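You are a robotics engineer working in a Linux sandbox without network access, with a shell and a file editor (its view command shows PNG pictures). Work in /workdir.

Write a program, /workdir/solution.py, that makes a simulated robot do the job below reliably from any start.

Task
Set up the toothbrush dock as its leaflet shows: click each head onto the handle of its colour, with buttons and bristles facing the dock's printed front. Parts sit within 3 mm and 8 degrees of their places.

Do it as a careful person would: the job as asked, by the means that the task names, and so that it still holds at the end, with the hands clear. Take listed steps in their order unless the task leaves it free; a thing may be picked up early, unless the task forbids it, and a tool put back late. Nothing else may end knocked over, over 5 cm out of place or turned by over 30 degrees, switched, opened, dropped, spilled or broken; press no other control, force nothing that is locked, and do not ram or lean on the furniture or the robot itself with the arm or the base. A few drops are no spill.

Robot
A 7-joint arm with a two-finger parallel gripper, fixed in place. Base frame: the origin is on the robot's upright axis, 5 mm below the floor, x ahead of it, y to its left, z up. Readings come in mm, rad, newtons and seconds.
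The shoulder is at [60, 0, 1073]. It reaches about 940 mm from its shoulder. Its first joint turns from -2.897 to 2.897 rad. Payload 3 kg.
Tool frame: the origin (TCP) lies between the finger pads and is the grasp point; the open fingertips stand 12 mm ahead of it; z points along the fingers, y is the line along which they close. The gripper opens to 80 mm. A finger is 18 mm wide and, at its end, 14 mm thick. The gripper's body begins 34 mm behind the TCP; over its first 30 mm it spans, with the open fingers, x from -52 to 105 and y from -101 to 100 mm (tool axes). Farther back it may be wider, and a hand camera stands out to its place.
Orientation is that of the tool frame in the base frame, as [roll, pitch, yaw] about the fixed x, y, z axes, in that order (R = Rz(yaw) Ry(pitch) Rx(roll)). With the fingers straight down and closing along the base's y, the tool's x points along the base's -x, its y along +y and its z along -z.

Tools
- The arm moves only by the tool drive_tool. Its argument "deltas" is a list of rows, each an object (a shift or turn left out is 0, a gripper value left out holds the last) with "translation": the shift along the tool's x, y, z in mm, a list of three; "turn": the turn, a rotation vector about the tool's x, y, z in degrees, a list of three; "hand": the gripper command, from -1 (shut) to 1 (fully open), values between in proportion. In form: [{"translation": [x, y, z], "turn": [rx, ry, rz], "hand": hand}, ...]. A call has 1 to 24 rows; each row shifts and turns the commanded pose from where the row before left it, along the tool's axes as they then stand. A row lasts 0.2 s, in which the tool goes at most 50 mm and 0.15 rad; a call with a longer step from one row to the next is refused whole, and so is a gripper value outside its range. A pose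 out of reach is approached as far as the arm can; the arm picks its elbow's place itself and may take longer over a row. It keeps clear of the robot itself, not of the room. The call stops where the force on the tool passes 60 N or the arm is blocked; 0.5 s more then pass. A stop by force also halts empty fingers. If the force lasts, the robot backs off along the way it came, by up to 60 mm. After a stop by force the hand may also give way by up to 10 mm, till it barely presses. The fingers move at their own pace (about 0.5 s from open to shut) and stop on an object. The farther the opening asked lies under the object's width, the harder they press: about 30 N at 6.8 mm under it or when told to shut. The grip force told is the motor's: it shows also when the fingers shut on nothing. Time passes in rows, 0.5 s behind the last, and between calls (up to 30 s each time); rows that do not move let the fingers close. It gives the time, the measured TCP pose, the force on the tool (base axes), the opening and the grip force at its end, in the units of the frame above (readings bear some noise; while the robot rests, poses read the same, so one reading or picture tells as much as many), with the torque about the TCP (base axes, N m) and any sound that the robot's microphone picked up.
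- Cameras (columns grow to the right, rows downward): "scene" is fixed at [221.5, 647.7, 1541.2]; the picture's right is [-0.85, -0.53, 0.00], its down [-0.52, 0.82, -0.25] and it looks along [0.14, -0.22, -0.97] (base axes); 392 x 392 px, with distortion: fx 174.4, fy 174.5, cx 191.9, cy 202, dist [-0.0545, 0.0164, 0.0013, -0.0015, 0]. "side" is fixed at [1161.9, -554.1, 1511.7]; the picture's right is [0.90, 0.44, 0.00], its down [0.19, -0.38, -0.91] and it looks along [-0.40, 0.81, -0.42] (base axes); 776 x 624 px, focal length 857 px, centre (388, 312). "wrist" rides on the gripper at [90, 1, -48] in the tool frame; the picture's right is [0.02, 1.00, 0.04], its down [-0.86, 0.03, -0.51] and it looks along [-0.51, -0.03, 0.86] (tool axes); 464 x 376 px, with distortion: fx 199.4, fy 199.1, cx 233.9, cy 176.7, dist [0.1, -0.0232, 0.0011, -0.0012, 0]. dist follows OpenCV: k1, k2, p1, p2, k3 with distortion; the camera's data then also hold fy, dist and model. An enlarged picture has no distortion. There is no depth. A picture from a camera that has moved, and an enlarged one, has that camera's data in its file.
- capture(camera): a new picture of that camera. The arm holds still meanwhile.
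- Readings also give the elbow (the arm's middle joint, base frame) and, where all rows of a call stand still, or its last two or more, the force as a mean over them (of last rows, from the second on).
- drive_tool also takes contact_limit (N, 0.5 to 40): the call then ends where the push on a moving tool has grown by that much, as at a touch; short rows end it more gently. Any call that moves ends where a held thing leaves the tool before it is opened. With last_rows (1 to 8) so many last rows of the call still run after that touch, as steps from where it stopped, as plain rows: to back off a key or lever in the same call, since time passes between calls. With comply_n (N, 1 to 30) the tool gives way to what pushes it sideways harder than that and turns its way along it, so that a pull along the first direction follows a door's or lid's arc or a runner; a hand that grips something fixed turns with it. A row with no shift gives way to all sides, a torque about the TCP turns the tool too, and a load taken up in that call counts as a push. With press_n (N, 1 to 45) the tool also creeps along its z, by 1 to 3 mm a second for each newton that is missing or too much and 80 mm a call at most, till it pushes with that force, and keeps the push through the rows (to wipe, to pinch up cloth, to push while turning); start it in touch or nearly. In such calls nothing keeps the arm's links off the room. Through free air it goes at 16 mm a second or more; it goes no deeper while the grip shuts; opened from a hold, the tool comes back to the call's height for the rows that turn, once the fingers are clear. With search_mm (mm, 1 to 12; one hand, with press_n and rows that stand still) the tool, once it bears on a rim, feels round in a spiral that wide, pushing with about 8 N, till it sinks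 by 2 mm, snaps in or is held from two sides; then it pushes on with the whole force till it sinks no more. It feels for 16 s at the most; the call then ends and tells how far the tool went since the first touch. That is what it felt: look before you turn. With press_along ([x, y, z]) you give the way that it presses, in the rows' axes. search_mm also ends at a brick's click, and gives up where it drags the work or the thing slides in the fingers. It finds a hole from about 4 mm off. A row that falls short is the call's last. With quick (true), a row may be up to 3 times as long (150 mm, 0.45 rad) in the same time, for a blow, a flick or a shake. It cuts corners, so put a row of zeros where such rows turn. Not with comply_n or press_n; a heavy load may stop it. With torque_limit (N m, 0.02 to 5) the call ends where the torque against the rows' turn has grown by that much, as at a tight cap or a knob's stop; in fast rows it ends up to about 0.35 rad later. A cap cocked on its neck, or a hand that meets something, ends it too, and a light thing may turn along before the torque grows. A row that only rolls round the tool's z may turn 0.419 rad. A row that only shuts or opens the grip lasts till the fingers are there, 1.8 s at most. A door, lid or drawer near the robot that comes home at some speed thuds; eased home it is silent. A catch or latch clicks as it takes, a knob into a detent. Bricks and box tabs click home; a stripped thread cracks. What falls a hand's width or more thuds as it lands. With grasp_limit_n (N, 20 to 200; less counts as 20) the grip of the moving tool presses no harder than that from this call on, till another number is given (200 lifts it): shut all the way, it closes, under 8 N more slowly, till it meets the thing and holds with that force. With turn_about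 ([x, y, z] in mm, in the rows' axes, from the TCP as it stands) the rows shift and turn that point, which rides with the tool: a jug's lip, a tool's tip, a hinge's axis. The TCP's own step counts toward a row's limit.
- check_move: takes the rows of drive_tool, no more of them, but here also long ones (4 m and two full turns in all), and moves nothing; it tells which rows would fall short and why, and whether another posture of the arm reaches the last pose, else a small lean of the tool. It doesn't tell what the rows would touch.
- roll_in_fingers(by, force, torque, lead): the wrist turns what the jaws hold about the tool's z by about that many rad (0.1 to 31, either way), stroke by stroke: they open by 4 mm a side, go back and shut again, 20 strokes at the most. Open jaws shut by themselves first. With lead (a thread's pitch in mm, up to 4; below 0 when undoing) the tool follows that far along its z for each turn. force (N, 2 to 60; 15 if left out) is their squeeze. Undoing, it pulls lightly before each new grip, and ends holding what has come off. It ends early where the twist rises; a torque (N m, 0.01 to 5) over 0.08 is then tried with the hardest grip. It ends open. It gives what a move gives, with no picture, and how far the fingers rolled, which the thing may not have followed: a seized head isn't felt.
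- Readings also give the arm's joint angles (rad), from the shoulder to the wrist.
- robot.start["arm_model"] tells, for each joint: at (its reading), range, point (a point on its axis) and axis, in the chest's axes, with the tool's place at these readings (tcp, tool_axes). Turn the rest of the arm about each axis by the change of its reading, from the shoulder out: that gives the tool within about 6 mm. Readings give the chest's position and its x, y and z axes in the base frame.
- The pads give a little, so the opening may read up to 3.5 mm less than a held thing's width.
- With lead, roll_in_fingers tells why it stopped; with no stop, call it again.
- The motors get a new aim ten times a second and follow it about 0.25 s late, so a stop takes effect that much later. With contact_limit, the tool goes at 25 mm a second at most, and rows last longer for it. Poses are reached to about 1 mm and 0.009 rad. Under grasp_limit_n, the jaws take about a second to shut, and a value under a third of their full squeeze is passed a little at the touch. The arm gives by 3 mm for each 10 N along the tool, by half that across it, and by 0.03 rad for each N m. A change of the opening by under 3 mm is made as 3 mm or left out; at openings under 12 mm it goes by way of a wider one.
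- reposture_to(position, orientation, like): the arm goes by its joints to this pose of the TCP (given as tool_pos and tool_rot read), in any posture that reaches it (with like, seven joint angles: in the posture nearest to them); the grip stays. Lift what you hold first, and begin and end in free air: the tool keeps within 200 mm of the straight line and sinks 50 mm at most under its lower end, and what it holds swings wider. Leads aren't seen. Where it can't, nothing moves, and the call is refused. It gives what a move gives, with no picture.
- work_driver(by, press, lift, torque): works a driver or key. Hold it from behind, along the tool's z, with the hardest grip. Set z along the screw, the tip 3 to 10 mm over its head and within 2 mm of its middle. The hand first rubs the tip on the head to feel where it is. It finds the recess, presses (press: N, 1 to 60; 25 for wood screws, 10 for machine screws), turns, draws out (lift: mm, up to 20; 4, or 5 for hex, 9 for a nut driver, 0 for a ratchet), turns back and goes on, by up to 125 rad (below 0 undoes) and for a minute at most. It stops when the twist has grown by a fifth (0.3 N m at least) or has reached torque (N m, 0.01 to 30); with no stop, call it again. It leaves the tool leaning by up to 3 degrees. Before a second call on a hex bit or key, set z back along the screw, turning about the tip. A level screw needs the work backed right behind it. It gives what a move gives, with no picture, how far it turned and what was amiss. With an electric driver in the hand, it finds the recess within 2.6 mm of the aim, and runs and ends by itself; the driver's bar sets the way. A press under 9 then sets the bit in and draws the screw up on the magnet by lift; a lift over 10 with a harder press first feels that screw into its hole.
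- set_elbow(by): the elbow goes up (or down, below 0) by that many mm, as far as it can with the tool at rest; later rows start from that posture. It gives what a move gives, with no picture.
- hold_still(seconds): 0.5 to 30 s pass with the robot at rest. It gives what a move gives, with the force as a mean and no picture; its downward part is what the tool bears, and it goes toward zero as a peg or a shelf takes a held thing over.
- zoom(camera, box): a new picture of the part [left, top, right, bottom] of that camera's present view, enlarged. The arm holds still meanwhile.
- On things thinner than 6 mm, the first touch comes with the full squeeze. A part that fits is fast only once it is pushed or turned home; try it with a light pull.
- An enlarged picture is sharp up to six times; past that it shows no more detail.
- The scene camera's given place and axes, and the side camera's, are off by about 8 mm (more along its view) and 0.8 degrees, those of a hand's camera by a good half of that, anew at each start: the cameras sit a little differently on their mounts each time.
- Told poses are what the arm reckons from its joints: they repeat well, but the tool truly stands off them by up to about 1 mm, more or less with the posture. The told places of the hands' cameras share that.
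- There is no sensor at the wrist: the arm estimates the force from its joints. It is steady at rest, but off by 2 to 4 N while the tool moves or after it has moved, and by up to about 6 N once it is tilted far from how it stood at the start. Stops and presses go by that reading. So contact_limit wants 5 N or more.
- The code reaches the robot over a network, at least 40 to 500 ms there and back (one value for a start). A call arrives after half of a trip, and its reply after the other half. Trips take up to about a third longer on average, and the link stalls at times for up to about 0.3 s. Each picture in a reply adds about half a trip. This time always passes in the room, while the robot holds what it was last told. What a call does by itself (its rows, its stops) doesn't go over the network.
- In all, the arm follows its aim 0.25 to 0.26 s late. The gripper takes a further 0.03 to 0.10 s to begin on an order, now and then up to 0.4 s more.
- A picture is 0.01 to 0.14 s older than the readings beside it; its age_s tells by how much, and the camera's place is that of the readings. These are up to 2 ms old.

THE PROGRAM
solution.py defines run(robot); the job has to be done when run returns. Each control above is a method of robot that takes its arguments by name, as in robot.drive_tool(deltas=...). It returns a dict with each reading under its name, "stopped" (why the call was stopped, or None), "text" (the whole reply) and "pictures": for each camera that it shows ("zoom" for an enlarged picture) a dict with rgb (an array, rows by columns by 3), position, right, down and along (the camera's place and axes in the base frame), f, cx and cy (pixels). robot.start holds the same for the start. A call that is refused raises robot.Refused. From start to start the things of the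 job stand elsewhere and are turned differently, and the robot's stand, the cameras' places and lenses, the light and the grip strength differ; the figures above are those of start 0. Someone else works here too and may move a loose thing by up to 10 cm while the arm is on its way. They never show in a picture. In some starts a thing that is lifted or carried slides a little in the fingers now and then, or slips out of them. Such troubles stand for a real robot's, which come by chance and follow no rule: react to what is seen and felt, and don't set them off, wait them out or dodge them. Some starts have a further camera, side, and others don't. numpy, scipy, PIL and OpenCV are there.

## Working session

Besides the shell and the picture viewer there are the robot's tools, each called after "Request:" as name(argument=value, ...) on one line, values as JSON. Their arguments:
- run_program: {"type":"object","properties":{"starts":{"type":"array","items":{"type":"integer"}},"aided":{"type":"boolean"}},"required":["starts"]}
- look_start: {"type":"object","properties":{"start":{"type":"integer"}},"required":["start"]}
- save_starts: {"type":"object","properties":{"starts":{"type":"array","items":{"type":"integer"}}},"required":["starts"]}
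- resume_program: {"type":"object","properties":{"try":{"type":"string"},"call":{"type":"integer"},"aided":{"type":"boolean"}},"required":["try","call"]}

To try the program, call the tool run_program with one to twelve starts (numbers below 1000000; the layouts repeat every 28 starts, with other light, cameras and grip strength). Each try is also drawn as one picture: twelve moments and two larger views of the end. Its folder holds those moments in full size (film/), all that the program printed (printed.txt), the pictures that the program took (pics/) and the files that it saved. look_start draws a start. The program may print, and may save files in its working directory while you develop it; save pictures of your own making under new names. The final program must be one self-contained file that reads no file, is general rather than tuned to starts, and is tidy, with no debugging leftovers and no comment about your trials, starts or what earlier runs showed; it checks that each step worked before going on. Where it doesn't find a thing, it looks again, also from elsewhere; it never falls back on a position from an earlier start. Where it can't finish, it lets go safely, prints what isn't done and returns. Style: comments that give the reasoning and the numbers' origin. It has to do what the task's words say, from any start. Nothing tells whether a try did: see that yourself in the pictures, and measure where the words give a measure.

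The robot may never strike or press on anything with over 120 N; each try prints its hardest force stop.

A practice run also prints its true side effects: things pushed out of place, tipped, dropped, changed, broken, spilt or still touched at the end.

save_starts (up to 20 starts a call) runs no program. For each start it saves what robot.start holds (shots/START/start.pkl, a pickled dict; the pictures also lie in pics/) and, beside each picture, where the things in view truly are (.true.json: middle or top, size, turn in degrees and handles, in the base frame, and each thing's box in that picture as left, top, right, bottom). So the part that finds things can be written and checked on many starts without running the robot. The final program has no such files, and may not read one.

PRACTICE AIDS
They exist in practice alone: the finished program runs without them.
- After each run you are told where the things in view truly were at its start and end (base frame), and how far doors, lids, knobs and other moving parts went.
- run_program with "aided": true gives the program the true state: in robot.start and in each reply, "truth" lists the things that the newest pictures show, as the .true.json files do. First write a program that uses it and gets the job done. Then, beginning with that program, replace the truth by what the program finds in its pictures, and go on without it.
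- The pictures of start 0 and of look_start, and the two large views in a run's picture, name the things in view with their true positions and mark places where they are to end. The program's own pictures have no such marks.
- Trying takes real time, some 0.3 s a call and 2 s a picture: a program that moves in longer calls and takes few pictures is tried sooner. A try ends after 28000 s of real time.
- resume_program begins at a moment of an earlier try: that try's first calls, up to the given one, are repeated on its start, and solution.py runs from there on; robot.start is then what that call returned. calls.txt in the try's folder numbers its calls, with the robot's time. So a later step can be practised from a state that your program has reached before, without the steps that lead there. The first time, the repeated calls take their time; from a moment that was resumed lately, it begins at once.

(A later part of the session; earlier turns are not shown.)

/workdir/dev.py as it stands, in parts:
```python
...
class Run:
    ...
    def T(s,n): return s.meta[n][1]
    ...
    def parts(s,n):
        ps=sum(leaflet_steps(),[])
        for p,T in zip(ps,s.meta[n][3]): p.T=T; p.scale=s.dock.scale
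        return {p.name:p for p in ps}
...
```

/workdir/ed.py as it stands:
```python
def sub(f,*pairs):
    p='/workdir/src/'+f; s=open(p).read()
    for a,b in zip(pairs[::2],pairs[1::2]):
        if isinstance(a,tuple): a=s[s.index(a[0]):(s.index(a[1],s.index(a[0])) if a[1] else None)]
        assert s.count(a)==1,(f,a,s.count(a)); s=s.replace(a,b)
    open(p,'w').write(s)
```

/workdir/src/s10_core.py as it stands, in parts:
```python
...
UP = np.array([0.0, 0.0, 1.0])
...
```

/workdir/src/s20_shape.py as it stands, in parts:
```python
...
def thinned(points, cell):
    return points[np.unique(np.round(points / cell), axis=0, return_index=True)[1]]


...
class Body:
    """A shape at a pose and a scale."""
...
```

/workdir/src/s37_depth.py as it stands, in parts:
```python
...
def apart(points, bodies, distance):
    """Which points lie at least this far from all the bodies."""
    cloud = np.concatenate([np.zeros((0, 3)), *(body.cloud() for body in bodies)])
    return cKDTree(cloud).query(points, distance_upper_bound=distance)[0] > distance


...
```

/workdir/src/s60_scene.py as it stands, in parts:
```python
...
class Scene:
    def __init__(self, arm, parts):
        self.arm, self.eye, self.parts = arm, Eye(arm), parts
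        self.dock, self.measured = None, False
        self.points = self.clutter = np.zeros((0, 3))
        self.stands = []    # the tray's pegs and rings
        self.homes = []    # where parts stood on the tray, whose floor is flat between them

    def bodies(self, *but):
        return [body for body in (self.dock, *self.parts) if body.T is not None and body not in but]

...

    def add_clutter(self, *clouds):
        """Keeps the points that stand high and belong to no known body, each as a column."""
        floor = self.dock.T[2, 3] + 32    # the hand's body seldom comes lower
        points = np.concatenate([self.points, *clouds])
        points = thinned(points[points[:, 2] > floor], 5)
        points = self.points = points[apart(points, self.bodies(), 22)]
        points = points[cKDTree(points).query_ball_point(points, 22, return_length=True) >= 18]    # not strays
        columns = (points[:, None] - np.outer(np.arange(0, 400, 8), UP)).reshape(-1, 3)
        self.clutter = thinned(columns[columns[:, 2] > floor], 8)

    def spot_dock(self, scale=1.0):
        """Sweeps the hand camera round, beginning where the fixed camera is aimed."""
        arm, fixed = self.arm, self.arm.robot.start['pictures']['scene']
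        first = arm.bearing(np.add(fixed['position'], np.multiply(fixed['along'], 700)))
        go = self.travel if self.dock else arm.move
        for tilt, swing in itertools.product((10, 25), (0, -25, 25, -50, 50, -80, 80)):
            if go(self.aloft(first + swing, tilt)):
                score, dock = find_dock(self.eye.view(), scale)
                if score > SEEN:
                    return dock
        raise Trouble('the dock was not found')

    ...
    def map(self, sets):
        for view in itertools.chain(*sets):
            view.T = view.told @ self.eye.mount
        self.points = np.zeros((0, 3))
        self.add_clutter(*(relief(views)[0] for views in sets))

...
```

```bash
cd /workdir && cat src/s50_plan.py src/s55_parts.py src/xdebug.py src/xfault.py build.sh; cat /tmp/q3.py; cat fl.sh; cat jd.py
```

```text
# ----------------------------------------------------------------------------
# Planning: how to hold a part, and which way to take it
# ----------------------------------------------------------------------------

# The hand as boxes (low and high corner) in the tool's axes: the underside, the body, the
# box at its back, the camera with its bracket, the flange. From the told spans and pictures.
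HAND = np.array([[(-21, -101, -44), (21, 101, -34)], [(-32, -101, -150), (32, 101, -44)],
                 [(-52, -17, -85), (-30, 17, -39)], [(30, -18, -85), (112, 18, -39)],
                 [(-46, -46, -215), (46, 46, -100)]])
PADS = np.array([0.0, 0.0, 3.0])    # the pads' middle, from the TCP
TOUCH = 14.0    # N: well over the force reading's error, and harmless to any part
HOVER = 45.0    # this far over a grip the hand stops to look, and a part is out of any seat
REGRIP = 2.0    # the cost of a second grip; passing something at 10 mm costs as much


def fingers(opening):
    """Boxes of both fingers: the tip with its pad, the shank, the root."""
    one = np.array([[(-9, 0, -6), (9, 15, 12)], [(-10, 8, -12), (10, 19, -6)],
                    [(-10, 8, -18), (10, 23, -12)], [(-11, 8, -34), (11, 26.5, -18)]])
    return np.r_[one + (0, opening / 2, 0), -(one + (0, opening / 2, 0)) * (1, 1, -1)]


def gap(boxes, points, most=25):
    """The least distance from points to boxes, counted up to `most`; under 0 for a point inside."""
    points = points[np.all((points > boxes.min((0, 1)) - most) & (points < boxes.max((0, 1)) + most), 1)]
    for a, b in boxes:
        over = abs(points - (a + b) / 2) - abs(b - a) / 2
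        over = over[over.max(1) < most]
        most = np.min(norm(np.maximum(over, 0)) + np.minimum(over.max(1), 0), initial=most)
    return most


def lowest(boxes, T):
    """The height of each box's lowest corner."""
    return T[2, 3] + np.minimum(boxes[:, 0] * T[2, :3], boxes[:, 1] * T[2, :3]).sum(1)


@dataclasses.dataclass(eq=False)
class Grip:
    approach: np.ndarray  # the hand's pose in the part's frame as the fingers close
    T: np.ndarray         # the same, once the pads have turned the part square
    width: float          # of the part, between the pads
    opening: float        # to come in with
    cost: float
    rough: bool = False   # good enough to set the part down on the flat, but not to seat it

    @property
    def rights(self):
        """Whether the part can be stood up with it; the hand may hang a little over the dock's edge."""
        return lowest(HAND, self.T).min() > -5 and lowest(fingers(self.opening), self.T).min() > 2


class Room:
    """What the hand has to keep clear of: the counter, known bodies and the clutter's points."""

    def __init__(self, arm, counter, bodies, clutter):
        self.arm, self.counter, self.clutter = arm, counter, clutter
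        self.cloud = np.concatenate([body.cloud() for body in bodies])

    def clearance(self, T, opening, load=(), rough=0):
        """Free mm round the hand and the boxes of what it holds, counted up to 25.

        rough: the height allowed for flat things on the counter, which are not mapped."""
        boxes = np.array([*HAND, *fingers(opening), *load])
        lows = lowest(boxes, T)
        known, clutter = (points[(points[:, 2] > lows.min() - 25) & (abs(points[:, 0] - T[0, 3]) < 250)
                                 & (abs(points[:, 1] - T[1, 3]) < 250)] for points in (self.cloud, self.clutter))
        # The wrist's two joints make a lump of about 80 mm round their centre.
        unsure = min(gap(boxes, carry(inverse(T), clutter), 50),
                     np.min(norm(clutter - self.arm.wrist(T)[0]), initial=np.inf) - 80)
        return min(gap(boxes, carry(inverse(T), known)), unsure / 2,    # clutter is known less well
                   (lows.min() - self.counter - rough) * 2, (lows[:len(HAND)].min() - self.counter - 8) / 2)

    def risk(self, T, opening, rise=HOVER):
        """The cost of bringing the hand straight down to T; infinite if it cannot be done."""
        spare = min(self.arm.spare(T), self.arm.spare(shifted(T, rise * UP)))
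        clear = 25
        for height in (0, 20, 45, 80):
            if spare < 2 or clear < 2:
                return np.inf
            clear = min(clear, self.clearance(shifted(T, height * UP), opening))
        return 20 / clear + 10 / spare if clear >= 2 else np.inf

    def drawn_in(self, T, least=0):
        """T moved toward the robot by at least so many mm, and until it is within reach."""
        inward = unit((self.arm.shoulder - T[:3, 3]) * [1, 1, 0])
        pulls = (pull for pull in range(least, 300, 5) if self.arm.slack(shifted(T, inward * pull)) >= 0)
        return shifted(T, inward * next(pulls, least))

    def route(self, goal):
        """Poses that take the hand up, across and down to the goal, as low as is safe."""
        start, opening, load = self.arm.aim, self.arm.width, self.arm.load
        best = (np.inf, None)
        # Bowing toward the robot may take a part out over the floor, so that is the dearer way.
        for cost, rise, bow in sorted((rise + bow * (2 if load else 1), rise, bow)
                                      for rise in range(0, 250, 20) for bow in (0, 50, 100)):
            if cost >= best[0]:
                break
            level = max(start[2, 3], goal[2, 3]) + rise
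            one, other = (shifted(T, (level - T[2, 3]) * UP) for T in (start, goal))
            across = self.arm.between(one, other)
            poses = []
            for leg in (straight(start, one, 20), across, straight(other, goal, 20)):
                for k, T in enumerate(leg):
                    poses.append(self.drawn_in(T, min(bow, 20 * (k + 1), 20 * (len(leg) - 1 - k)) * (leg is across)))
                    # Straight up and down was checked when the grip was chosen.
                    if cost < best[0] and (leg is across or np.any(poses[-1] != T)):
                        cost += max(20 - self.clearance(poses[-1], opening, load, 25), 0) ** 3 / 10
                        cost += max(-self.arm.spare(poses[-1]), 0)
                poses.append(poses[-1])    # a pause, or the lagging arm would cut the corner
            best = min(best, (cost, poses), key=lambda way: way[0])
        return best[1]

    def options(self, grips, places, rise=HOVER):
        """(cost, grip) of the grips that are free with the part at one of these places, best first."""
        costs = ((grip.cost + self.risk(T @ grip.approach, grip.opening, rise), grip) for T in places for grip in grips)
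        return sorted((option for option in costs if option[0] < np.inf), key=lambda option: option[0])

    def best_move(self, options, places, rise=HOVER):
        best = (np.inf, None, None)
        for (cost, grip), T in itertools.product(options, places):
            if cost + 1 < best[0]:    # no risk is much under 1
                move = (cost + self.risk(T @ grip.T, grip.opening, rise), grip, T)
                best = min(best, move, key=lambda move: move[0])
        return best

    def regrip(self, taking, giving, rests, best=(np.inf, None, None)):
        """(cost, grip, rest) of a move to one of the rests from which one of the `giving` grips
        can take the part on, if that beats the best move so far."""
        for rest in rests if taking and giving else ():
            if best[0] < taking[0][0] + giving[0][0] + REGRIP + 2.5:
                break
            cost, grip, _ = self.best_move(taking[:12], [rest])
            if cost + giving[0][0] + REGRIP < best[0]:
                cost += REGRIP + self.best_move(giving[:8], [rest])[0]
                best = min(best, (cost, grip, rest), key=lambda move: move[0])
        return best


@dataclasses.dataclass(eq=False)
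class Part(Body):
    """A part of the set. Places and sizes are at scale 1; T is None while it is not found."""

    name: str
    shape: Shape
    paint: str
    seat: tuple              # its foot's place on the dock
    depth: float             # how far it goes into or onto that seat
    holds: list              # (hand yaws, the pads' middle, cost) in its own frame
    waists: list             # (hand yaws, height, cost): where to take it when it lies
    rests: list              # places on the dock where it stands safely, turned any way
    stand: Shape = None      # what it stands on or in on the tray
    period: int = 360        # the turn after which it looks the same
    squeeze: float = 200     # N; 200 is the full grip, 20 the lightest
    push: float = TOUCH      # N, the most that seating it may take
    rise: float = HOVER      # from how high it has to come straight down to its seat
    base: 'Part' = None      # the handle that it clicks onto
    under: 'Part' = None     # the cover that will hide it
    T: np.ndarray = None
    scale: float = 1.0
    last: np.ndarray = None  # where it was when it went missing
    checked: bool = False    # seen in its seat since it was put there
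    clicked: bool = False
    set_aside: bool = False  # moved once already to make room for another part

    def clears_hand(self, T):
        return gap(HAND, carry(inverse(T), self.shape.cloud * self.scale), 4) > 3

    def between_pads(self, T, reach=9):
        """How far along the closing line its surface lies, within reach of the pads' middle."""
        x, y, z = (carry(inverse(T), np.r_[self.shape.points, self.shape.cloud] * self.scale) - PADS).T
        return np.r_[0, y[(abs(x) < reach) & (abs(z) < reach)]]

    def girth(self, T):
        return np.ptp(self.between_pads(T))

    def slides(self, T, narrowing):
        """The slides down through the pads that would let the fingers close by so much, likeliest first.

        Where the part tapers, this tells a slide better than a picture does."""
        losses = self.girth(T) - np.array([self.girth(shifted(T, UP * slide)) for slide in range(45)])
        if losses[5] < 0.3 and narrowing < 2:    # on straight sides the pads have merely settled
            narrowing = 0
        misses = abs(losses - narrowing)
        fitting = np.flatnonzero(misses < misses.min() + 0.3)
        return fitting[:22:3] if len(fitting) > 7 else np.array([misses.argmin()])

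    def grips(self):
        """Grips from above, for the part as it stands."""
        grips = []
        for yaws, middle, cost in self.holds:
            for yaw, tilt in itertools.product(yaws, range(-60, 61, 10)):
                T = hand_pose(np.multiply(middle, self.scale), yaw, tilt) @ pose(-PADS)
                if self.clears_hand(T):
                    width = self.girth(T)
                    grips.append(Grip(T, T, width, width + 7, cost + (tilt / 25) ** 2))
        return grips

    def all_grips(self):
        tipped = lean(self.T)
        return (self.grips if tipped < 25 else []) + (self.rough_grips() if tipped > 8 else [])

    def pinch(self, T, cost, skew=0, roll=0):
        """The rough grip near T, with the fingertips just over what the part lies on.

        The closing pads will swing the part round by `skew` degrees and roll it by `roll`."""
        up = self.T[2, :3]
        T = shifted(T, up * max(self.cloud()[:, 2].min() + 2.3 - lowest(fingers(0), self.T @ T).min(), 0))
        pads = pose(carry(T, PADS))
        approach, T = pads @ twist([0, 0, 0, *np.radians(skew) * up]) @ inverse(pads) @ T, turn('z', roll) @ T
        loose, tight = self.between_pads(approach, 13), self.between_pads(T)
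        approach, T = (P @ pose((0, (y.min() + y.max()) / 2, 0)) for P, y in ((approach, loose), (T, tight)))
        return Grip(approach, T, np.ptp(tight), np.ptp(loose) + 7, cost + abs(skew) / 8 + abs(roll) / 15, rough=True)

    def rough_grips(self, skews=(0, -20, 20, -40, 40)):
        """Grips for the part as it lies or leans.

        Across it, the hand slants toward its foot, so that taking and standing it up share the
        quarter turn. End to end it can only be lifted out of a gap and laid down elsewhere."""
        grips = []
        for (yaws, height, cost), way, slant in itertools.product(self.waists, (1, -1), (-30, -15, 0, 17, 34)):
            yaw, tilt = heading(-way * self.T[2, :3]), way * (lean(self.T) - slant)
            roll = min((wrap(square - yaw) for square in yaws), key=abs)
            T = hand_pose(UP * height * self.scale, yaw, tilt) @ pose(-PADS)
            if abs(roll) < 50:
                grips += [self.pinch(T, cost + (tilt / 40) ** 2, skew, roll) for skew in skews]
        for way, slant in itertools.product((90, -90), (0, -20, 20)) if lean(self.T) > 80 else ():
            T = hand_pose(self.middle(), heading(self.T[:3, 2]) + way, slant) @ pose(-PADS)
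            grips.append(self.pinch(inverse(self.T) @ T, 8))
        ground = self.cloud()[:, 2].min()
        return [grip for grip in grips if lowest(HAND, self.T @ grip.approach).min() > ground + 2
                and grip.opening < 81 and self.clears_hand(grip.approach) and self.clears_hand(grip.T)]


def leaflet_steps():
    """The parts, grouped by the leaflet's steps 2 to 6; within a step their order is free."""
    faces, sides, all_round, any_way = (0, 180), (90, 270), range(0, 360, 15), range(360)
    plate = [(-112, 0, PLATE), (-17.5, -35, PLATE), (-62, -34, PLATE)]

    cover = Part('cover', COVER, None, (76, 24, PLATE), 8,
                 [(faces, (x, 0, 74), abs(x) / 15) for x in (0, -15, 15)] + [(sides, (0, 0, 74), 0.5)],
                 [(faces + sides, z, 0) for z in (50, 68)], [(-112, 0, 28), plate[1]], period=180, squeeze=25, push=35, rise=95)
    # A head is held by its disc; off the pads' middle, if a neighbour stands close.
    head = ([(faces, (x, -2.9, 59), abs(x) / 2) for x in (0, -4, 4)]
            + [(sides, (0, y, 59), 1 + abs(y) / 2) for y in (0, -5, 5)],
            [(any_way, 9, 3), (any_way, 20, 1), (any_way, 44, 4), (sides, 59, 0), (faces, 59, 2)])
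    spares = [Part(f'{side} yellow head', head_shape('yellow'), 'yellow', (x, 24, 28), 18, *head, plate, PEG,
                   push=25, under=cover) for side, x in (('right', 88), ('left', 64))]
    floss = Part('floss box', FLOSS, 'orange', (62, -33, PLATE), 10,
                 [(faces, (x, 0, 36), abs(x) / 10) for x in (0, -13, 13)] + [(sides, (0, 0, 37), 1)],
                 [(faces + sides, z, (33 - z) / 10) for z in (11, 22, 33)], plate, period=180, squeeze=35)
    tube = Part('toothpaste tube', TUBE, 'green', (128, -22, PLATE), 14,
                [(faces, (0, 0, 90), 0), (faces, (0, 0, 100), 2)],
                [(faces + sides, z, abs(z - 60) / 15) for z in (30, 45, 60, 75, 90)], plate, RING, period=180, squeeze=20)
    cup = Part('cup', CUP, 'blue', (-112, 0, PLATE), 8, [(all_round[::2], (0, 0, 64), 0)],
               [(any_way, 50, 0), (any_way, 62, 1)], plate[:2], period=45, squeeze=20)
    handles = [Part(f'{paint} handle', handle_shape(paint), paint, (x, 10, PLATE), 22,
                    # As low as the shaft lets the hand come, for higher up it tapers ever more.
                    [(all_round, (0, 0, z), (z - 104) / 4) for z in (104, 107, 109, 111, 113)],
                    [(any_way, z, abs(z - 70) / 30) for z in (52, 70, 88)], [(x, 10, PLATE), *plate[1:]], RING,
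                    rise=105)    # so high, its foot shows clear of the socket of its colour
               for paint, x in (('teal', -45), ('pink', 10))]
    heads = [Part(f'{handle.paint} head', head_shape(handle.paint), handle.paint, (*handle.seat[:2], PLATE + 122),
                  22, *head, plate[1:], PEG, push=46, base=handle) for handle in handles]
    return [spares, [cover], [tube, floss, cup], handles, heads]




# ---- dev only
import pickle,time,traceback
np.set_printoptions(precision=2,suppress=True,linewidth=200)
DEBUG={'truth':[],'t':0,'n':0,'pics':[],'q':[]}
def note(*a):
    f=lambda x: f'{x:.2f}' if isinstance(x,(float,np.floating)) else '['+' '.join(f'{y:.1f}' for y in x)+']' if isinstance(x,np.ndarray) and x.ndim==1 else str(x)
    with open('log.txt','a') as o: print(DEBUG['n'],*map(f,a),file=o)
def deg(T): return untwist(T)*[1,1,1,57.3,57.3,57.3]
NAMES={'cover':'clear brush cover','floss box':'floss box','toothpaste tube':'toothpaste tube','cup':'rinse cup','teal handle':'teal toothbrush handle','pink handle':'pink toothbrush handle','teal head':'teal brush head','pink head':'pink brush head'}
def err(p):
    c=[t for t in DEBUG['truth'] if t['name']==NAMES.get(p.name,'yellow brush head')]
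    if not c: return p.T[:3,3]
    t=min(c,key=lambda t:norm(t['centre']-p.middle())); return 'err %.1f %.1f %.1f yaw %.0f tilt %.0f/%s'%(*(p.middle()-t['centre']),wrap(heading(p.T[:3,0])-t.get('yaw',0),p.period),lean(p.T),t.get('tilt'))
def gripinfo(g): return np.r_[wrap(heading(g.T[:3,1])-90),np.degrees(np.arctan2(-g.T[2,0],-g.T[2,2])),carry(g.T,[0,0,3])]
def heard(arm): return ''
LAST={}
class Spy:
    def __init__(s,r): s.r=r; s.start=r.start; s.Refused=r.Refused
    def __getattr__(s,k):
        def f(**a):
            r=getattr(s.r,k)(**a); DEBUG['n']+=1
            if r.get('pictures') and 'truth' in r:
                DEBUG['truth']=r['truth']; h=DEBUG['job'].arm.held
                for t in r['truth']:
                    if 'centre' not in t: continue
                    L=LAST.setdefault(t['name'],[]); c=np.array(t['centre'],float); d=min([norm(c-x) for x in L],default=0)
                    mine=h and NAMES.get(h.name,'yellow brush head')==t['name'] or any(p.T is not None and NAMES.get(p.name,'yellow brush head')==t['name'] and norm(p.middle()-c)<4 for p in DEBUG['job'].parts)
                    if d>1.5 and not mine and not('yellow' in t['name'] and len(L)<2): note('MOVED',t['name'],d,L[-1],c,t.get('yaw'),t.get('tilt'),'tcp',DEBUG['job'].arm.T[:3,3])
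                    if d>1.5 or not L: L.append(c)
            if 'joint angles' in r: DEBUG['q'].append((DEBUG['n'],r['joint angles'],r['tool_pos'],r['tool_rot'],r['elbow'],r['width']))
            if k=='zoom': DEBUG['pics'].append((DEBUG['n'],DEBUG['job'].arm.T,DEBUG['job'].arm.width,[p.T for p in DEBUG['job'].parts],r.get('truth')))
            odd=[l for l in r['text'].split('\n') if k=='drive_tool' and l.split(':')[0] not in('t','tool_pos','tool_rot','force','moment','width','finger_force','joint angles','elbow','chest position','chest axes','mean force','stops so far',"joints allow a turn about the tool's z of")]
            odd=[l for l in odd if not l.startswith('stopped')]
            if r['stopped'] or odd: note('!!',r['stopped'],odd)
            return r
        return f
_run=run
def run(robot):
    t0=time.time()
    try: _run(Spy(robot))
    except Exception: note(traceback.format_exc()); print('EXC',traceback.format_exc()[-300:])
    j=DEBUG['job']; note('end',time.time()-t0,time.process_time(),len(DEBUG['pics']))
    d=j.scene.dock
    pickle.dump(dict(q=DEBUG['q'],pics=DEBUG['pics'],mount=j.eye.mount,dock=d and (d.T,d.scale),clutter=j.scene.clutter,start=robot.start),open('data.pkl','wb'))


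# ---- fault injection
import random
_travel=Scene.travel
FAULT={'armed':None,'rng':None}
def travel(self,T):
    arm=self.arm
    if arm.held and FAULT['armed'] is arm.held:
        FAULT['armed']=None
        way=self.room().route(T); k=FAULT['rng'].randrange(len(way)+1)
        arm.drive(way[:k]); note('DROP',arm.held.name,k,len(way),self.dock.own(arm.held.T[:3,3]))
        arm.jaws(arm.width+8); arm.jaws(0); arm.robot.hold_still(seconds=2)
        raise Trouble('the held thing left the tool')
    return _travel(self,T)
Scene.travel=travel
def seek(self):
    places=[part.last for part in self.missing() if part.last is not None]
    if not places: return _seek(self)
    places+=list(self.dock.at([(-390,30,0),(-150,30,0)]))
    while places and self.missing(): self.look_round(np.r_[places.pop(0)[:2],self.dock.T[2,3]+70])
_seek=Scene.seek; Scene.seek=seek
_do=Job.do
def do(self):
    rng=FAULT['rng']=random.Random(int(self.arm.robot.start['pictures']['wrist']['rgb'].sum()))
    self.take_stock(); order=list(self.parts); self.scene.parts=list(order)
    for part in order:
        if part not in self.scene.parts or part.base and not self.scene.sits(part.base): continue
        self.steps=[[part]]; FAULT['armed']=armed=part if rng.random()<0.6 else None; n=DEBUG['n']
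        stock=self.take_stock; self.take_stock=lambda: setattr(self,'take_stock',stock)
        try: _do(self); note('RESULT ok',part.name,bool(armed),DEBUG['n']-n)
        except Trouble as e:
            note('RESULT FAIL',part.name,bool(armed),e)
            try: self.let_go()
            except Trouble as e: note('RESULT letgo',e)
            if self.arm.held: return
        for p in self.scene.missing(): note('RESULT gone',p.name); self.scene.parts.remove(p)
Job.do=do
#!/bin/bash
# ./build.sh dev | final
cd /workdir
if [ "$1" = final ]; then cat src/s[0-9]*.py | grep -v '#D$' > solution.py; else cat src/s[0-9]*.py src/xdebug.py $2 > solution.py; fi
python3 -c "import runpy; runpy.run_path('solution.py')" && wc -l solution.py
exec(open('/workdir/dev.py').read())
ims=[]
def sets(r,most):
    out=[]; k=0; ns=r.ns
    while k+5<=len(ns) and len(out)<most:
        g=ns[k:k+5]; d=[untwist(inverse(r.T(g[0]))@r.T(n)) for n in g]
        if all(norm(x[3:])<.03 for x in d) and abs(d[1][0]-50)<4 and abs(d[4][1]+60)<4: out.append(g); k+=5
        else: k+=1
    return out
for rn in ('016_start29','015_start9','016_start30'):
    r=Run(rn); L={}
    for n in r.ns[:300]:
        for t in r.truth(n) or []:
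            if 'centre' in t and 'size' in t: L[t['name']]=t
    n0=[int(l.split()[0]) for l in open(r.dir+'/log.txt') if ' plan ' in l][0]; n0=[n for n in r.ns if n>n0][0]
    f='/tmp/rel_'+rn+'.pkl'; S=sets(r,9)
    if not os.path.exists(f): pickle.dump([relief([r.view(n) for n in g])[0] for g in S],open(f,'wb'))
    C=pickle.load(open(f,'rb')); A=[[],[]]
    for g,P in zip(S,C):
        B=[r.dock]+[p for p in r.parts(max(g[0],n0)).values() if p.T is not None]+[b for nm,b in true_parts(r.truth(g[0]),r.dock.scale) if 'cup' in nm]
        P=thinned(P[P[:,2]>r.dock.T[2,3]+32],5); P=P[apart(P,B,22)]
        A[0].append(P[cKDTree(P).query_ball_point(P,22,return_length=True)>=18])
        P=P[np.all([r.view(n).shows(P,B)==r.view(n).shows(P,[]) for n in g],0)]
        A[1].append(P[cKDTree(P).query_ball_point(P,22,return_length=True)>=14])
    for a in A:
        im=topmap(np.concatenate(a),r.dock)
        for t in L.values():
            if t['foot_top_z'][1]-r.dock.T[2,3]>28 or 'tray' in t['name']:
                c=carry(inverse(r.dock.T)@standing(t['centre'],t['yaw']),oblong(t['size'][0]/2,t['size'][1]/2,0)); cv2.polylines(im,[np.int32(c[:,:2]*[.65,-.65]+[480,230])],True,(0,0,0),1)
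        ims.append(cv2.erode(im,np.ones((2,2))))
show(ims,2,(608,264))
for d in runs/$1*; do echo $d; grep -E "DROP|RESULT (FAIL|ok.*True|gone|letgo)|TROUBLE|fallen!|MOVED| room |solution.py" $d/log.txt | grep -v "TROUBLE the held" | sed -E 's/ tcp.*//; s/MOVED ([a-z ]+) [0-9.]+ \[[^]]*\]/MOVED \1/; s/\.0+([] ])/\1/g' | cut -c1-${2:-110} | head -${3:-60}; done
# jd.py RUNGLOB : judge aided runs from the last truth of each thing, and list events
import sys,glob,pickle,re,numpy as np
S={'teal toothbrush handle':(-45,10,92,360),'pink toothbrush handle':(10,10,92,360),'clear brush cover':(76,24,61,180),'floss box':(62,-33,42,180),'toothpaste tube':(128,-22,76,180),'rinse cup':(-112,0,56,1),'teal brush head':(-45,8.8,175.3,360),'pink brush head':(10,8.8,175.3,360)}
for d in sorted(glob.glob(f'/workdir/runs/{sys.argv[1]}*'),key=lambda d:(d[:18],int(d.split('start')[1]))):
    try: D=pickle.load(open(d+'/data.pkl','rb'))
    except Exception as e: print(d,e); continue
    L={}
    for p in D['pics']:
        for t in p[4] or []:
            if 'centre' in t: L[t['name']]=t
    out=[]; w=[0,0]
    if 'toothbrush dock' in L:
      k=L['toothbrush dock']; s=k['size'][0]/310; a=np.radians(k['yaw']); R=np.array([[np.cos(a),-np.sin(a),0],[np.sin(a),np.cos(a),0],[0,0,1]])
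      for n,(x,y,z,per) in S.items():
        t=L[n]; e=np.linalg.norm(t['centre']-(R@np.array([x,y,z])*s+[*k['centre'][:2],k['foot_top_z'][0]])); y=max(abs((t['yaw']-k['yaw']+per/2)%per-per/2),t['tilt'])
        w=np.maximum(w,[e,y])
        if e>2.5 or y>5: out.append(f'{n} {e:.1f} {y:.0f}')
    log=open(d+'/log.txt').read().split('\n')
    print(d.split('/')[-1],'worst %.1f %.0f'%tuple(w),out[:3],'snaps',sum('snap' in l for l in log),log[-2].split()[0],open(d+'/printed.txt').read()[:70].replace('\n','|'))
    ev=[l for l in log if re.search('TROUBLE|MOVED|fallen!|!!|Error',l) and 'snap' not in l and 'so far' not in l[:28] and 'left the tool' not in l[:70]*('!!' in l)]
    for l in ev[:9]: print('    ',l[:int(sys.argv[2]) if len(sys.argv)>2 else 130])
```

```bash
cd /workdir && cat ed.py && python3 - <<'E'
exec(open('ed.py').read())
sub('src/s60_scene.py',
"        self.points = self.clutter = np.zeros((0, 3))\n",
"        self.clouds, self.clutter = [], np.zeros((0, 3))\n",
("    def add_clutter(self, *clouds):","    def spot_dock"),
'''    def add_clutter(self, *clouds):
        """Keeps the points that stand high and belong to no known body, each as a column.

        False matches lie thinly, so they are weeded out of each cloud before they can add up."""
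        floor = self.dock.T[2, 3] + 32    # the hand's body seldom comes lower
        self.clouds += [thinned(cloud[cloud[:, 2] > floor], 5) for cloud in clouds]
        self.clouds = [cloud[apart(cloud, self.bodies(), 22)] for cloud in self.clouds]
        points = np.concatenate([cloud[cKDTree(cloud).query_ball_point(cloud, 22, return_length=True) >= 18]
                                 for cloud in self.clouds])
        columns = (points[:, None] - np.outer(np.arange(0, 400, 8), UP)).reshape(-1, 3)
        self.clutter = thinned(columns[columns[:, 2] > floor], 8)

''',
"        self.points = np.zeros((0, 3))\n        self.add_clutter(*(relief","        self.clouds = []\n        self.add_clutter(*(relief")
E
grep -n "def add_clutter" -A 16 src/s60_scene.py; grep -n "scene.points\|self.points" src/s60_scene.py src/s70_job.py dev.py; cat dev.py
```

```text
def sub(f,*pairs):
    p='/workdir/src/'+f; s=open(p).read()
    for a,b in zip(pairs[::2],pairs[1::2]):
        if isinstance(a,tuple): a=s[s.index(a[0]):(s.index(a[1],s.index(a[0])) if a[1] else None)]
        assert s.count(a)==1,(f,a,s.count(a)); s=s.replace(a,b)
    open(p,'w').write(s)
83:    def add_clutter(self, *clouds):
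84-        """Keeps the points that stand high and belong to no known body, each as a column."""
85-        floor = self.dock.T[2, 3] + 32    # the hand's body seldom comes lower
86-        points = np.concatenate([self.points, *clouds])
87-        points = thinned(points[points[:, 2] > floor], 5)
88-        points = self.points = points[apart(points, self.bodies(), 22)]
89-        points = points[cKDTree(points).query_ball_point(points, 22, return_length=True) >= 18]    # not strays
90-        columns = (points[:, None] - np.outer(np.arange(0, 400, 8), UP)).reshape(-1, 3)
91-        self.clutter = thinned(columns[columns[:, 2] > floor], 8)
92-
93-    def spot_dock(self, scale=1.0):
94-        """Sweeps the hand camera round, beginning where the fixed camera is aimed."""
95-        arm, fixed = self.arm, self.arm.robot.start['pictures']['scene']
96-        first = arm.bearing(np.add(fixed['position'], np.multiply(fixed['along'], 700)))
97-        go = self.travel if self.dock else arm.move
98-        for tilt, swing in itertools.product((10, 25), (0, -25, 25, -50, 50, -80, 80)):
99-            if go(self.aloft(first + swing, tilt)):
src/s60_scene.py:13:        self.points = self.clutter = np.zeros((0, 3))
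src/s60_scene.py:86:        points = np.concatenate([self.points, *clouds])
src/s60_scene.py:88:        points = self.points = points[apart(points, self.bodies(), 22)]
src/s60_scene.py:124:        self.points = np.zeros((0, 3))
import glob,json,pickle,os,sys,time
from mont import mont
for _f in sorted(glob.glob('/workdir/src/s[0-9]*.py')): exec(compile(open(_f).read(),_f,'exec'))
np.set_printoptions(precision=2,suppress=True,linewidth=170)
def loadpic(f):
    d=json.load(open(f[:-4]+'.json')); d={k:(np.array(v) if isinstance(v,list) else v) for k,v in d.items()}
    d['rgb']=cv2.imread(f)[...,::-1].copy(); return d
def draw(view,bodies,others=(),z=1,reach=1.5,crop=False):
    im=cv2.resize(np.uint8(view.rgb[...,::-1].clip(0,255)),None,fx=z,fy=z,interpolation=cv2.INTER_CUBIC)
    for b in bodies:
        e=Edges(view,b,[o for o in [*others,*bodies] if o is not b],reach)
        uv=view.project(b.at(b.shape.points[e.index]))[0]; m=e.misses(b)
        for p,w,mm in zip(uv,e.weight,m):
            cv2.circle(im,tuple(np.int32(((p+.5)*z-.5)*16)),10,(0,255,0) if w>.1 and abs(mm)<.5 else (0,0,255),-1,cv2.LINE_AA,4)
    return im
SS=[0,1,2,3,4,6,7,8,9,10,12,13]
def data(s): return pickle.load(open(f'/workdir/runs/005_start{s}/data.pkl','rb'))
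def show(ims,cols,cell=None,name='a'): cv2.imwrite(f'/workdir/v/{name}.png',mont(ims,cols,cell))
def shape_of(name):
    w=name.split()
    if 'head' in w and 'brush' in w: return SH.setdefault(name,head_shape(w[0]))
    if 'handle' in w and 'toothbrush' in w: return SH.setdefault(name,handle_shape(w[0]))
    return {'clear brush cover':COVER,'floss box':FLOSS,'toothpaste tube':TUBE,'rinse cup':CUP}.get(name)
SH={}
def true_parts(truth,s):
    return [(t['name'],Body(shape_of(t['name']),standing([*t['centre'][:2],t['foot_top_z'][0]],t['yaw']),s)) for t in truth if shape_of(t['name'])]
S7=[28,29,31,39,41]
def data7(s): return pickle.load(open(f'/workdir/runs/007_start{s}/data.pkl','rb'))
def true_dock(truth):
    dk=[t for t in truth if t['name']=='toothbrush dock'][0]
    return Body(DOCK,standing([*dk['centre'][:2],dk['foot_top_z'][0]],dk['yaw']),dk['size'][0]/310)
def views_of(d,tags,m=np.eye(4)):
    return [View(v['pic'],m,[Body(FINGER, v['T'] @ turn('z', side) @ pose((0, v['width'] / 2, 0))) for side in (0, 180)]) for v in d['views'] if v['tag'] in tags]
def topmap(P,dock):
    q=carry(inverse(dock.T),P); q=q[np.argsort(q[:,2])]; im=np.full((330,760,3),255,np.uint8)
    uv=np.int32(q[:,:2]*[.65,-.65]+[480,230]); ok=(uv>=0).all(1)&(uv<[760,330]).all(1)&(q[:,2]>-10)
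    col=cv2.applyColorMap(np.uint8(q[:,2].clip(0,300)/300*255)[:,None],cv2.COLORMAP_TURBO)[:,0]; col[q[:,2]<30]=215
    im[uv[ok,1],uv[ok,0]]=col[ok]; return im
NAMES={'cover':'clear brush cover','floss box':'floss box','tube':'toothpaste tube','cup':'rinse cup','teal handle':'teal toothbrush handle','pink handle':'pink toothbrush handle','teal head':'teal brush head','pink head':'pink brush head'}
def miss_of(p,T,truth):
    c=[standing([*t['centre'][:2],t['foot_top_z'][0]],t['yaw'])@pose((0,1.2*('head' in p.name),0)) for t in truth if t['name']==NAMES.get(p.name,'yellow brush head')]
    if not c: return None
    t=min(c,key=lambda t:norm(t[:3,3]-T[:3,3])); return np.r_[T[:3,3]-t[:3,3],wrap(heading(T[:3,0])-heading(t[:3,0]),p.period)]
def note(*a):
    f=lambda x: f'{x:.2f}' if isinstance(x,(float,np.floating)) else '['+' '.join(f'{y:.1f}' for y in x)+']' if isinstance(x,np.ndarray) and x.ndim==1 else str(x)
    print(*map(f,a))
def deg(T): return untwist(T)*[1,1,1,57.3,57.3,57.3]
class Run:
    """offline replay of a dev run's pictures"""
    def __init__(s,name):
        s.dir=glob.glob(f'/workdir/runs/{name}')[0]; s.d=d=pickle.load(open(s.dir+'/data.pkl','rb'))
        s.files=sorted(glob.glob(s.dir+'/pics/*zoom*.png'),key=lambda f:int(os.path.basename(f).split('_')[0])); s.meta={p[0]:(f,*p[1:]) for f,p in zip(s.files,d['pics'])}
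        s.dock=Body(DOCK,*d['dock']); s.ns=list(s.meta)
    def view(s,n):
        f,T,w,_,_=s.meta[n]
        return View(loadpic(f),s.d['mount'],[Body(FINGER, T @ turn('z', side) @ pose((0, w / 2, 0))) for side in (0, 180)])
    def views(s,a,b): return [s.view(n) for n in s.ns if a<=n<=b]
    def T(s,n): return s.meta[n][1]
    def truth(s,n): return s.meta[n][4]
    def parts(s,n):
        ps=sum(leaflet_steps(),[])
        for p,T in zip(ps,s.meta[n][3]): p.T=T; p.scale=s.dock.scale
        return {p.name:p for p in ps}
NAMES['toothpaste tube']='toothpaste tube'
def gripinfo(g): return np.r_[wrap(heading(g.T[:3,1])-90),np.degrees(np.arctan2(-g.T[2,0],-g.T[2,2])),carry(g.T,[0,0,3])]
def job_at(r,n):
    class R: start=r.d['start']
    j=Job(R); j.scene.dock=r.dock; j.scene.clutter=r.d['clutter']; j.eye.mount=r.d['mount']
    for p,T in zip(j.parts,r.meta[n][3]): p.T=T; p.scale=r.dock.scale
    j.arm.aim=r.T(n); j.P={p.name:p for p in j.parts}; return j
TRUTH=[]
def err(p):
    c=[t for t in TRUTH if t['name']==NAMES.get(p.name,'yellow brush head')]
    if not c: return p.T[:3,3]
    t=min(c,key=lambda t:norm(t['centre']-p.middle())); return 'err %.1f %.1f %.1f yaw %.0f tilt %.0f/%s'%(*(p.middle()-t['centre']),wrap(heading(p.T[:3,0])-t.get('yaw',0),p.period),lean(p.T),t.get('tilt'))
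def full_job(r,n):
    n0=[int(l.split()[0]) for l in open(r.dir+'/log.txt') if ' plan ' in l][0]; f=job_at(r,[k for k in r.ns if k>n0][0]); j=job_at(r,[k for k in r.ns if k>n][0])
    j.scene.homes=[p.T[:3,3] for p in f.parts]; j.scene.stands=[Body(p.stand,p.T,p.scale) for p in f.parts if p.stand]; return jTraceback (most recent call last):
  File "<stdin>", line 2, in <module>
  File "<string>", line 2, in sub
FileNotFoundError: [Errno 2] No such file or directory: '/workdir/src/src/s60_scene.py'
```

```bash
cd /workdir && python3 - <<'E'
exec(open('ed.py').read())
sub('s60_scene.py',
"        self.points = self.clutter = np.zeros((0, 3))\n",
"        self.clouds, self.clutter = [], np.zeros((0, 3))\n",
("    def add_clutter(self, *clouds):","    def spot_dock"),
'''    def add_clutter(self, *clouds):
        """Keeps the points that stand high and belong to no known body, each as a column.

        False matches lie thinly, so they are weeded out of each cloud before they can add up."""
        floor = self.dock.T[2, 3] + 32    # the hand's body seldom comes lower
        self.clouds += [thinned(cloud[cloud[:, 2] > floor], 5) for cloud in clouds]
        self.clouds = [cloud[apart(cloud, self.bodies(), 22)] for cloud in self.clouds]
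        points = np.concatenate([cloud[cKDTree(cloud).query_ball_point(cloud, 22, return_length=True) >= 18]
                                 for cloud in self.clouds])
        columns = (points[:, None] - np.outer(np.arange(0, 400, 8), UP)).reshape(-1, 3)
        self.clutter = thinned(columns[columns[:, 2] > floor], 8)

''',
"        self.points = np.zeros((0, 3))\n        self.add_clutter(*(relief","        self.clouds = []\n        self.add_clutter(*(relief")
sub('xfault.py',
"            if self.arm.held: return\n","            if self.arm.held: return\n            if part.T is not None: self.scene.stands.append(Body(part.shape,part.T,part.scale)); self.scene.parts.remove(part)\n")
E
python3 - <<'E'
import numpy as np
from scipy.spatial import cKDTree
c=np.zeros((0,3))
print(cKDTree(c).query_ball_point(c,22,return_length=True), cKDTree(np.ones((3,3))).query(c,distance_upper_bound=3)[0], c[np.unique(np.round(c/5),axis=0,return_index=True)[1]])
E
./build.sh dev
```

```text
[] [] []
1832 solution.py
```

Request:
run_program(starts=[9,34,35,40], aided=true)

```text
start 9: the program ran to its end; ended at 744 s after 465 calls; force stops 0; side effects: none; picture: runs/017_start9/film.png
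truly, at the start (base frame, mm): toothbrush dock middle [537.0, 546.0, 849.0], turned -31.0 degrees; teal toothbrush handle middle [211.0, 743.0, 904.0], turned -62.0 degrees; pink toothbrush handle middle [156.0, 776.0, 904.0], turned -96.0 degrees; yellow brush head middle [184.0, 613.0, 864.0], turned -103.0 degrees; yellow brush head middle [158.0, 669.0, 864.0], turned 16.0 degrees; clear brush cover middle [267.0, 717.0, 872.0], turned 152.0 degrees; floss box middle [247.0, 581.0, 852.0], turned 94.0 degrees; toothpaste tube middle [300.0, 571.0, 887.0], turned -52.0 degrees; rinse cup middle [320.0, 639.0, 867.0], turned 130.0 degrees; teal brush head middle [121.0, 697.0, 864.0], turned 158.0 degrees; pink brush head middle [185.0, 645.0, 864.0], turned -65.0 degrees
truly, at the end (base frame, mm): toothbrush dock middle [537.0, 546.0, 849.0], turned -31.0 degrees; teal toothbrush handle middle [501.0, 579.0, 921.0], turned -29.0 degrees; pink toothbrush handle middle [550.0, 550.0, 921.0], turned -32.0 degrees; yellow brush head middle [606.0, 532.0, 889.0], turned -34.0 degrees; yellow brush head middle [627.0, 520.0, 889.0], turned -32.0 degrees; clear brush cover middle [617.0, 527.0, 888.0], turned -31.0 degrees; floss box middle [574.0, 484.0, 869.0], turned -31.0 degrees; toothpaste tube middle [639.0, 459.0, 904.0], turned 149.0 degrees; rinse cup middle [437.0, 606.0, 883.0], turned 112.0 degrees; teal brush head middle [500.0, 579.0, 1007.0], turned -32.0 degrees; pink brush head middle [550.0, 549.0, 1007.0], turned -30.0 degrees; print key middle [658.0, 686.0, 869.0], slid to -0.0 (shut 0.0, open 2.0); next name key middle [649.0, 719.0, 869.0], slid to -0.0 (shut 0.0, open 2.0); printer power key middle [640.0, 752.0, 869.0], slid to -0.0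 (shut 0.0, open 2.0); teaspoon middle [534.0, 737.0, 833.0], turned 63.0 degrees; tumbler middle [472.0, 788.0, 870.0], turned -32.0 degrees
truly, parts that move: print key slides from 0 (shut) to 2 (open) mm: -0 at the start, -0 to -0 on the way, -0 at the end; next name key slides from 0 (shut) to 2 (open) mm: -0 at the start, -0 to -0 on the way, -0 at the end; printer power key slides from 0 (shut) to 2 (open) mm: -0 at the start, -0 to -0 on the way, -0 at the end; scale tare button slides from 0 (shut) to 2 (open) mm: -0 at the start, -0 to -0 on the way, -0 at the end; soap dispenser pump slides from 0 (shut) to 13 (open) mm: -0 at the start, -0 to -0 on the way, -0 at the end; left drawer slides from 0 (shut) to 340 (open) mm: 0 at the start, 0 to 0 on the way, 0 at the end; thermometer key slides from 0 (shut) to 1 (open) mm: -0 at the start, -0 to -0 on the way, -0 at the end; tape cover turns from 0 (shut) to 115 (open) degrees: -0 at the start, -0 to -0 on the way, -0 at the end

start 34: the program ran to its end; ended at 383 s after 151 calls; force stops 0; side effects: none; picture: runs/017_start34/film.png
truly, at the start (base frame, mm): toothbrush dock middle [500.0, 417.0, 847.0], turned -38.0 degrees; teal toothbrush handle middle [215.0, 687.0, 898.0], turned 15.0 degrees; pink toothbrush handle middle [167.0, 723.0, 898.0], turned -104.0 degrees; yellow brush head middle [123.0, 649.0, 861.0], turned 152.0 degrees; yellow brush head middle [144.0, 595.0, 861.0], turned -94.0 degrees; clear brush cover middle [263.0, 650.0, 868.0], turned 140.0 degrees; floss box middle [228.0, 552.0, 850.0], turned -111.0 degrees; toothpaste tube middle [278.0, 520.0, 882.0], turned 19.0 degrees; rinse cup middle [311.0, 585.0, 863.0], turned 171.0 degrees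; teal brush head middle [213.0, 585.0, 861.0], turned -134.0 degrees; pink brush head middle [151.0, 624.0, 861.0], turned 16.0 degrees
truly, at the end (base frame, mm): toothbrush dock middle [500.0, 417.0, 847.0], turned -38.0 degrees; teal toothbrush handle middle [215.0, 687.0, 898.0], turned 15.0 degrees; pink toothbrush handle middle [167.0, 723.0, 898.0], turned -104.0 degrees; yellow brush head middle [580.0, 382.0, 884.0], turned -39.0 degrees; yellow brush head middle [452.0, 487.0, 857.0], turned -79.0 degrees; clear brush cover middle [263.0, 650.0, 868.0], turned 140.0 degrees; floss box middle [228.0, 552.0, 850.0], turned -111.0 degrees; toothpaste tube middle [278.0, 520.0, 882.0], turned 19.0 degrees; rinse cup middle [311.0, 585.0, 863.0], turned 171.0 degrees; teal brush head middle [213.0, 585.0, 861.0], turned -134.0 degrees; pink brush head middle [151.0, 624.0, 861.0], turned 16.0 degrees; print key middle [665.0, 559.0, 869.0], slid to -0.0 (shut 0.0, open 2.0); next name key middle [645.0, 587.0, 869.0], slid to -0.0 (shut 0.0, open 2.0); printer power key middle [626.0, 615.0, 869.0], slid to -0.0 (shut 0.0, open 2.0); tumbler middle [480.0, 679.0, 874.0], turned -61.0 degrees; label printer middle [702.0, 604.0, 847.0], turned -56.0 degrees
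truly, parts that move: print key slides from 0 (shut) to 2 (open) mm: -0 at the start, -0 to -0 on the way, -0 at the end; next name key slides from 0 (shut) to 2 (open) mm: -0 at the start, -0 to -0 on the way, -0 at the end; printer power key slides from 0 (shut) to 2 (open) mm: -0 at the start, -0 to -0 on the way, -0 at the end; left drawer slides from 0 (shut) to 340 (open) mm: 0 at the start, 0 to 0 on the way, 0 at the end; scale tare button slides from 0 (shut) to 2 (open) mm: -0 at the start, -0 to -0 on the way, -0 at the end
Stopped: there is no free way to move the left yellow head.
Not done: the right yellow head has not been seen in its place.
Not done: the left yellow head has not been seen in its place.
Not done: the cover has not been seen in its place.
Not done: the toothpaste tube has not been seen in its place.
Not done: the floss box has not been seen in its place.
Not done: the cup has not been seen in its place.
Not done: the teal handle has not been seen in its place.
Not done: the pink handle has not been seen in its place.
Not done: the teal head has not been seen in its place.
Not done: the pink head has not been seen in its place.

start 35: the program ran to its end; ended at 846 s after 525 calls; force stops 0; side effects: none; picture: runs/017_start35/film.png
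truly, at the start (base frame, mm): toothbrush dock middle [638.0, 204.0, 838.0], turned -58.0 degrees; teal toothbrush handle middle [447.0, 512.0, 887.0], turned 14.0 degrees; pink toothbrush handle middle [415.0, 561.0, 887.0], turned -82.0 degrees; yellow brush head middle [377.0, 412.0, 851.0], turned -149.0 degrees; yellow brush head middle [335.0, 482.0, 851.0], turned 6.0 degrees; clear brush cover middle [470.0, 454.0, 858.0], turned -47.0 degrees; floss box middle [439.0, 375.0, 841.0], turned 178.0 degrees; toothpaste tube middle [452.0, 340.0, 872.0], turned -8.0 degrees; rinse cup middle [524.0, 403.0, 854.0], turned 74.0 degrees; teal brush head middle [360.0, 507.0, 851.0], turned 126.0 degrees; pink brush head middle [358.0, 448.0, 851.0], turned -87.0 degrees; toothbrush tray middle [431.0, 453.0, 826.0], turned -57.0 degrees; sponge middle [364.0, 730.0, 833.0]; scale tare button middle [543.0, 543.0, 835.0], slid to -0.0 (shut 0.0, open 2.0)
truly, at the end (base frame, mm): toothbrush dock middle [638.0, 204.0, 838.0], turned -58.0 degrees; teal toothbrush handle middle [623.0, 244.0, 902.0], turned -59.0 degrees; pink toothbrush handle middle [650.0, 201.0, 902.0], turned -56.0 degrees; yellow brush head middle [700.0, 147.0, 873.0], turned -57.0 degrees; yellow brush head middle [688.0, 165.0, 873.0], turned -58.0 degrees; clear brush cover middle [695.0, 157.0, 873.0], turned 122.0 degrees; floss box middle [643.0, 140.0, 855.0], turned -57.0 degrees; toothpaste tube middle [686.0, 94.0, 887.0], turned 122.0 degrees; rinse cup middle [583.0, 292.0, 868.0], turned 84.0 degrees; teal brush head middle [622.0, 244.0, 979.0], turned -57.0 degrees; pink brush head middle [650.0, 201.0, 979.0], turned -56.0 degrees; print key middle [799.0, 247.0, 861.0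], slid to -0.0 (shut 0.0, open 2.0); next name key middle [797.0, 281.0, 861.0], slid to -0.0 (shut 0.0, open 2.0); printer power key middle [795.0, 315.0, 861.0], slid to -0.0 (shut 0.0, open 2.0); label printer middle [854.0, 266.0, 838.0], turned -87.0 degrees; teaspoon middle [689.0, 404.0, 823.0], turned 31.0 degrees
truly, parts that move: scale tare button slides from 0 (shut) to 2 (open) mm: -0 at the start, -0 to -0 on the way, -0 at the end; next name key slides from 0 (shut) to 2 (open) mm: -0 at the start, -0 to -0 on the way, -0 at the end; print key slides from 0 (shut) to 2 (open) mm: -0 at the start, -0 to -0 on the way, -0 at the end; printer power key slides from 0 (shut) to 2 (open) mm: -0 at the start, -0 to -0 on the way, -0 at the end; thermometer key slides from 0 (shut) to 2 (open) mm: -0 at the start, -0 to -0 on the way, -0 at the end; left drawer slides from 0 (shut) to 340 (open) mm: 0 at the start, 0 to 0 on the way, 0 at the end; tape cover turns from 0 (shut) to 115 (open) degrees: -0 at the start, -0 to -0 on the way, -0 at the end

start 40: the program ran to its end; ended at 851 s after 503 calls; force stops 0; side effects: none; picture: runs/017_start40/film.png
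truly, at the start (base frame, mm): toothbrush dock middle [687.0, 283.0, 838.0], turned -40.0 degrees; teal toothbrush handle middle [471.0, 657.0, 888.0], turned -57.0 degrees; pink toothbrush handle middle [433.0, 704.0, 888.0], turned -99.0 degrees; yellow brush head middle [370.0, 648.0, 851.0], turned 166.0 degrees; yellow brush head middle [415.0, 587.0, 851.0], turned -76.0 degrees; clear brush cover middle [511.0, 603.0, 859.0], turned 108.0 degrees; floss box middle [454.0, 513.0, 840.0], turned 121.0 degrees; toothpaste tube middle [491.0, 480.0, 873.0], turned 24.0 degrees; rinse cup middle [539.0, 524.0, 854.0], turned -42.0 degrees; teal brush head middle [383.0, 622.0, 851.0], turned 26.0 degrees; pink brush head middle [431.0, 562.0, 851.0], turned -121.0 degrees
truly, at the end (base frame, mm): toothbrush dock middle [687.0, 283.0, 838.0], turned -40.0 degrees; teal toothbrush handle middle [659.0, 318.0, 904.0], turned -41.0 degrees; pink toothbrush handle middle [700.0, 283.0, 904.0], turned -43.0 degrees; yellow brush head middle [766.0, 245.0, 874.0], turned -41.0 degrees; yellow brush head middle [748.0, 260.0, 874.0], turned -40.0 degrees; clear brush cover middle [758.0, 253.0, 874.0], turned -40.0 degrees; floss box middle [712.0, 219.0, 856.0], turned 140.0 degrees; toothpaste tube middle [767.0, 188.0, 888.0], turned -40.0 degrees; rinse cup middle [604.0, 352.0, 869.0], turned -70.0 degrees; teal brush head middle [659.0, 317.0, 984.0], turned -40.0 degrees; pink brush head middle [699.0, 283.0, 984.0], turned -40.0 degrees; next name key middle [850.0, 373.0, 860.0], slid to -0.0 (shut 0.0, open 2.0); print key middle [871.0, 346.0, 860.0], slid to -0.0 (shut 0.0, open 2.0); printer power key middle [830.0, 400.0, 860.0], slid to -0.0 (shut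 0.0, open 2.0); label printer middle [906.0, 393.0, 837.0], turned -53.0 degrees; teaspoon middle [780.0, 500.0, 823.0], turned 14.0 degrees
truly, parts that move: print key slides from 0 (shut) to 2 (open) mm: -0 at the start, -0 to -0 on the way, -0 at the end; next name key slides from 0 (shut) to 2 (open) mm: -0 at the start, -0 to -0 on the way, -0 at the end; printer power key slides from 0 (shut) to 2 (open) mm: -0 at the start, -0 to -0 on the way, -0 at the end; left drawer slides from 0 (shut) to 340 (open) mm: 0 at the start, 0 to 0 on the way, 0 at the end; scale tare button slides from 0 (shut) to 2 (open) mm: -0 at the start, -0 to -0 on the way, -0 at the end; tape cover turns from 0 (shut) to 115 (open) degrees: -0 at the start, -0 to -0 on the way, -0 at the end
```

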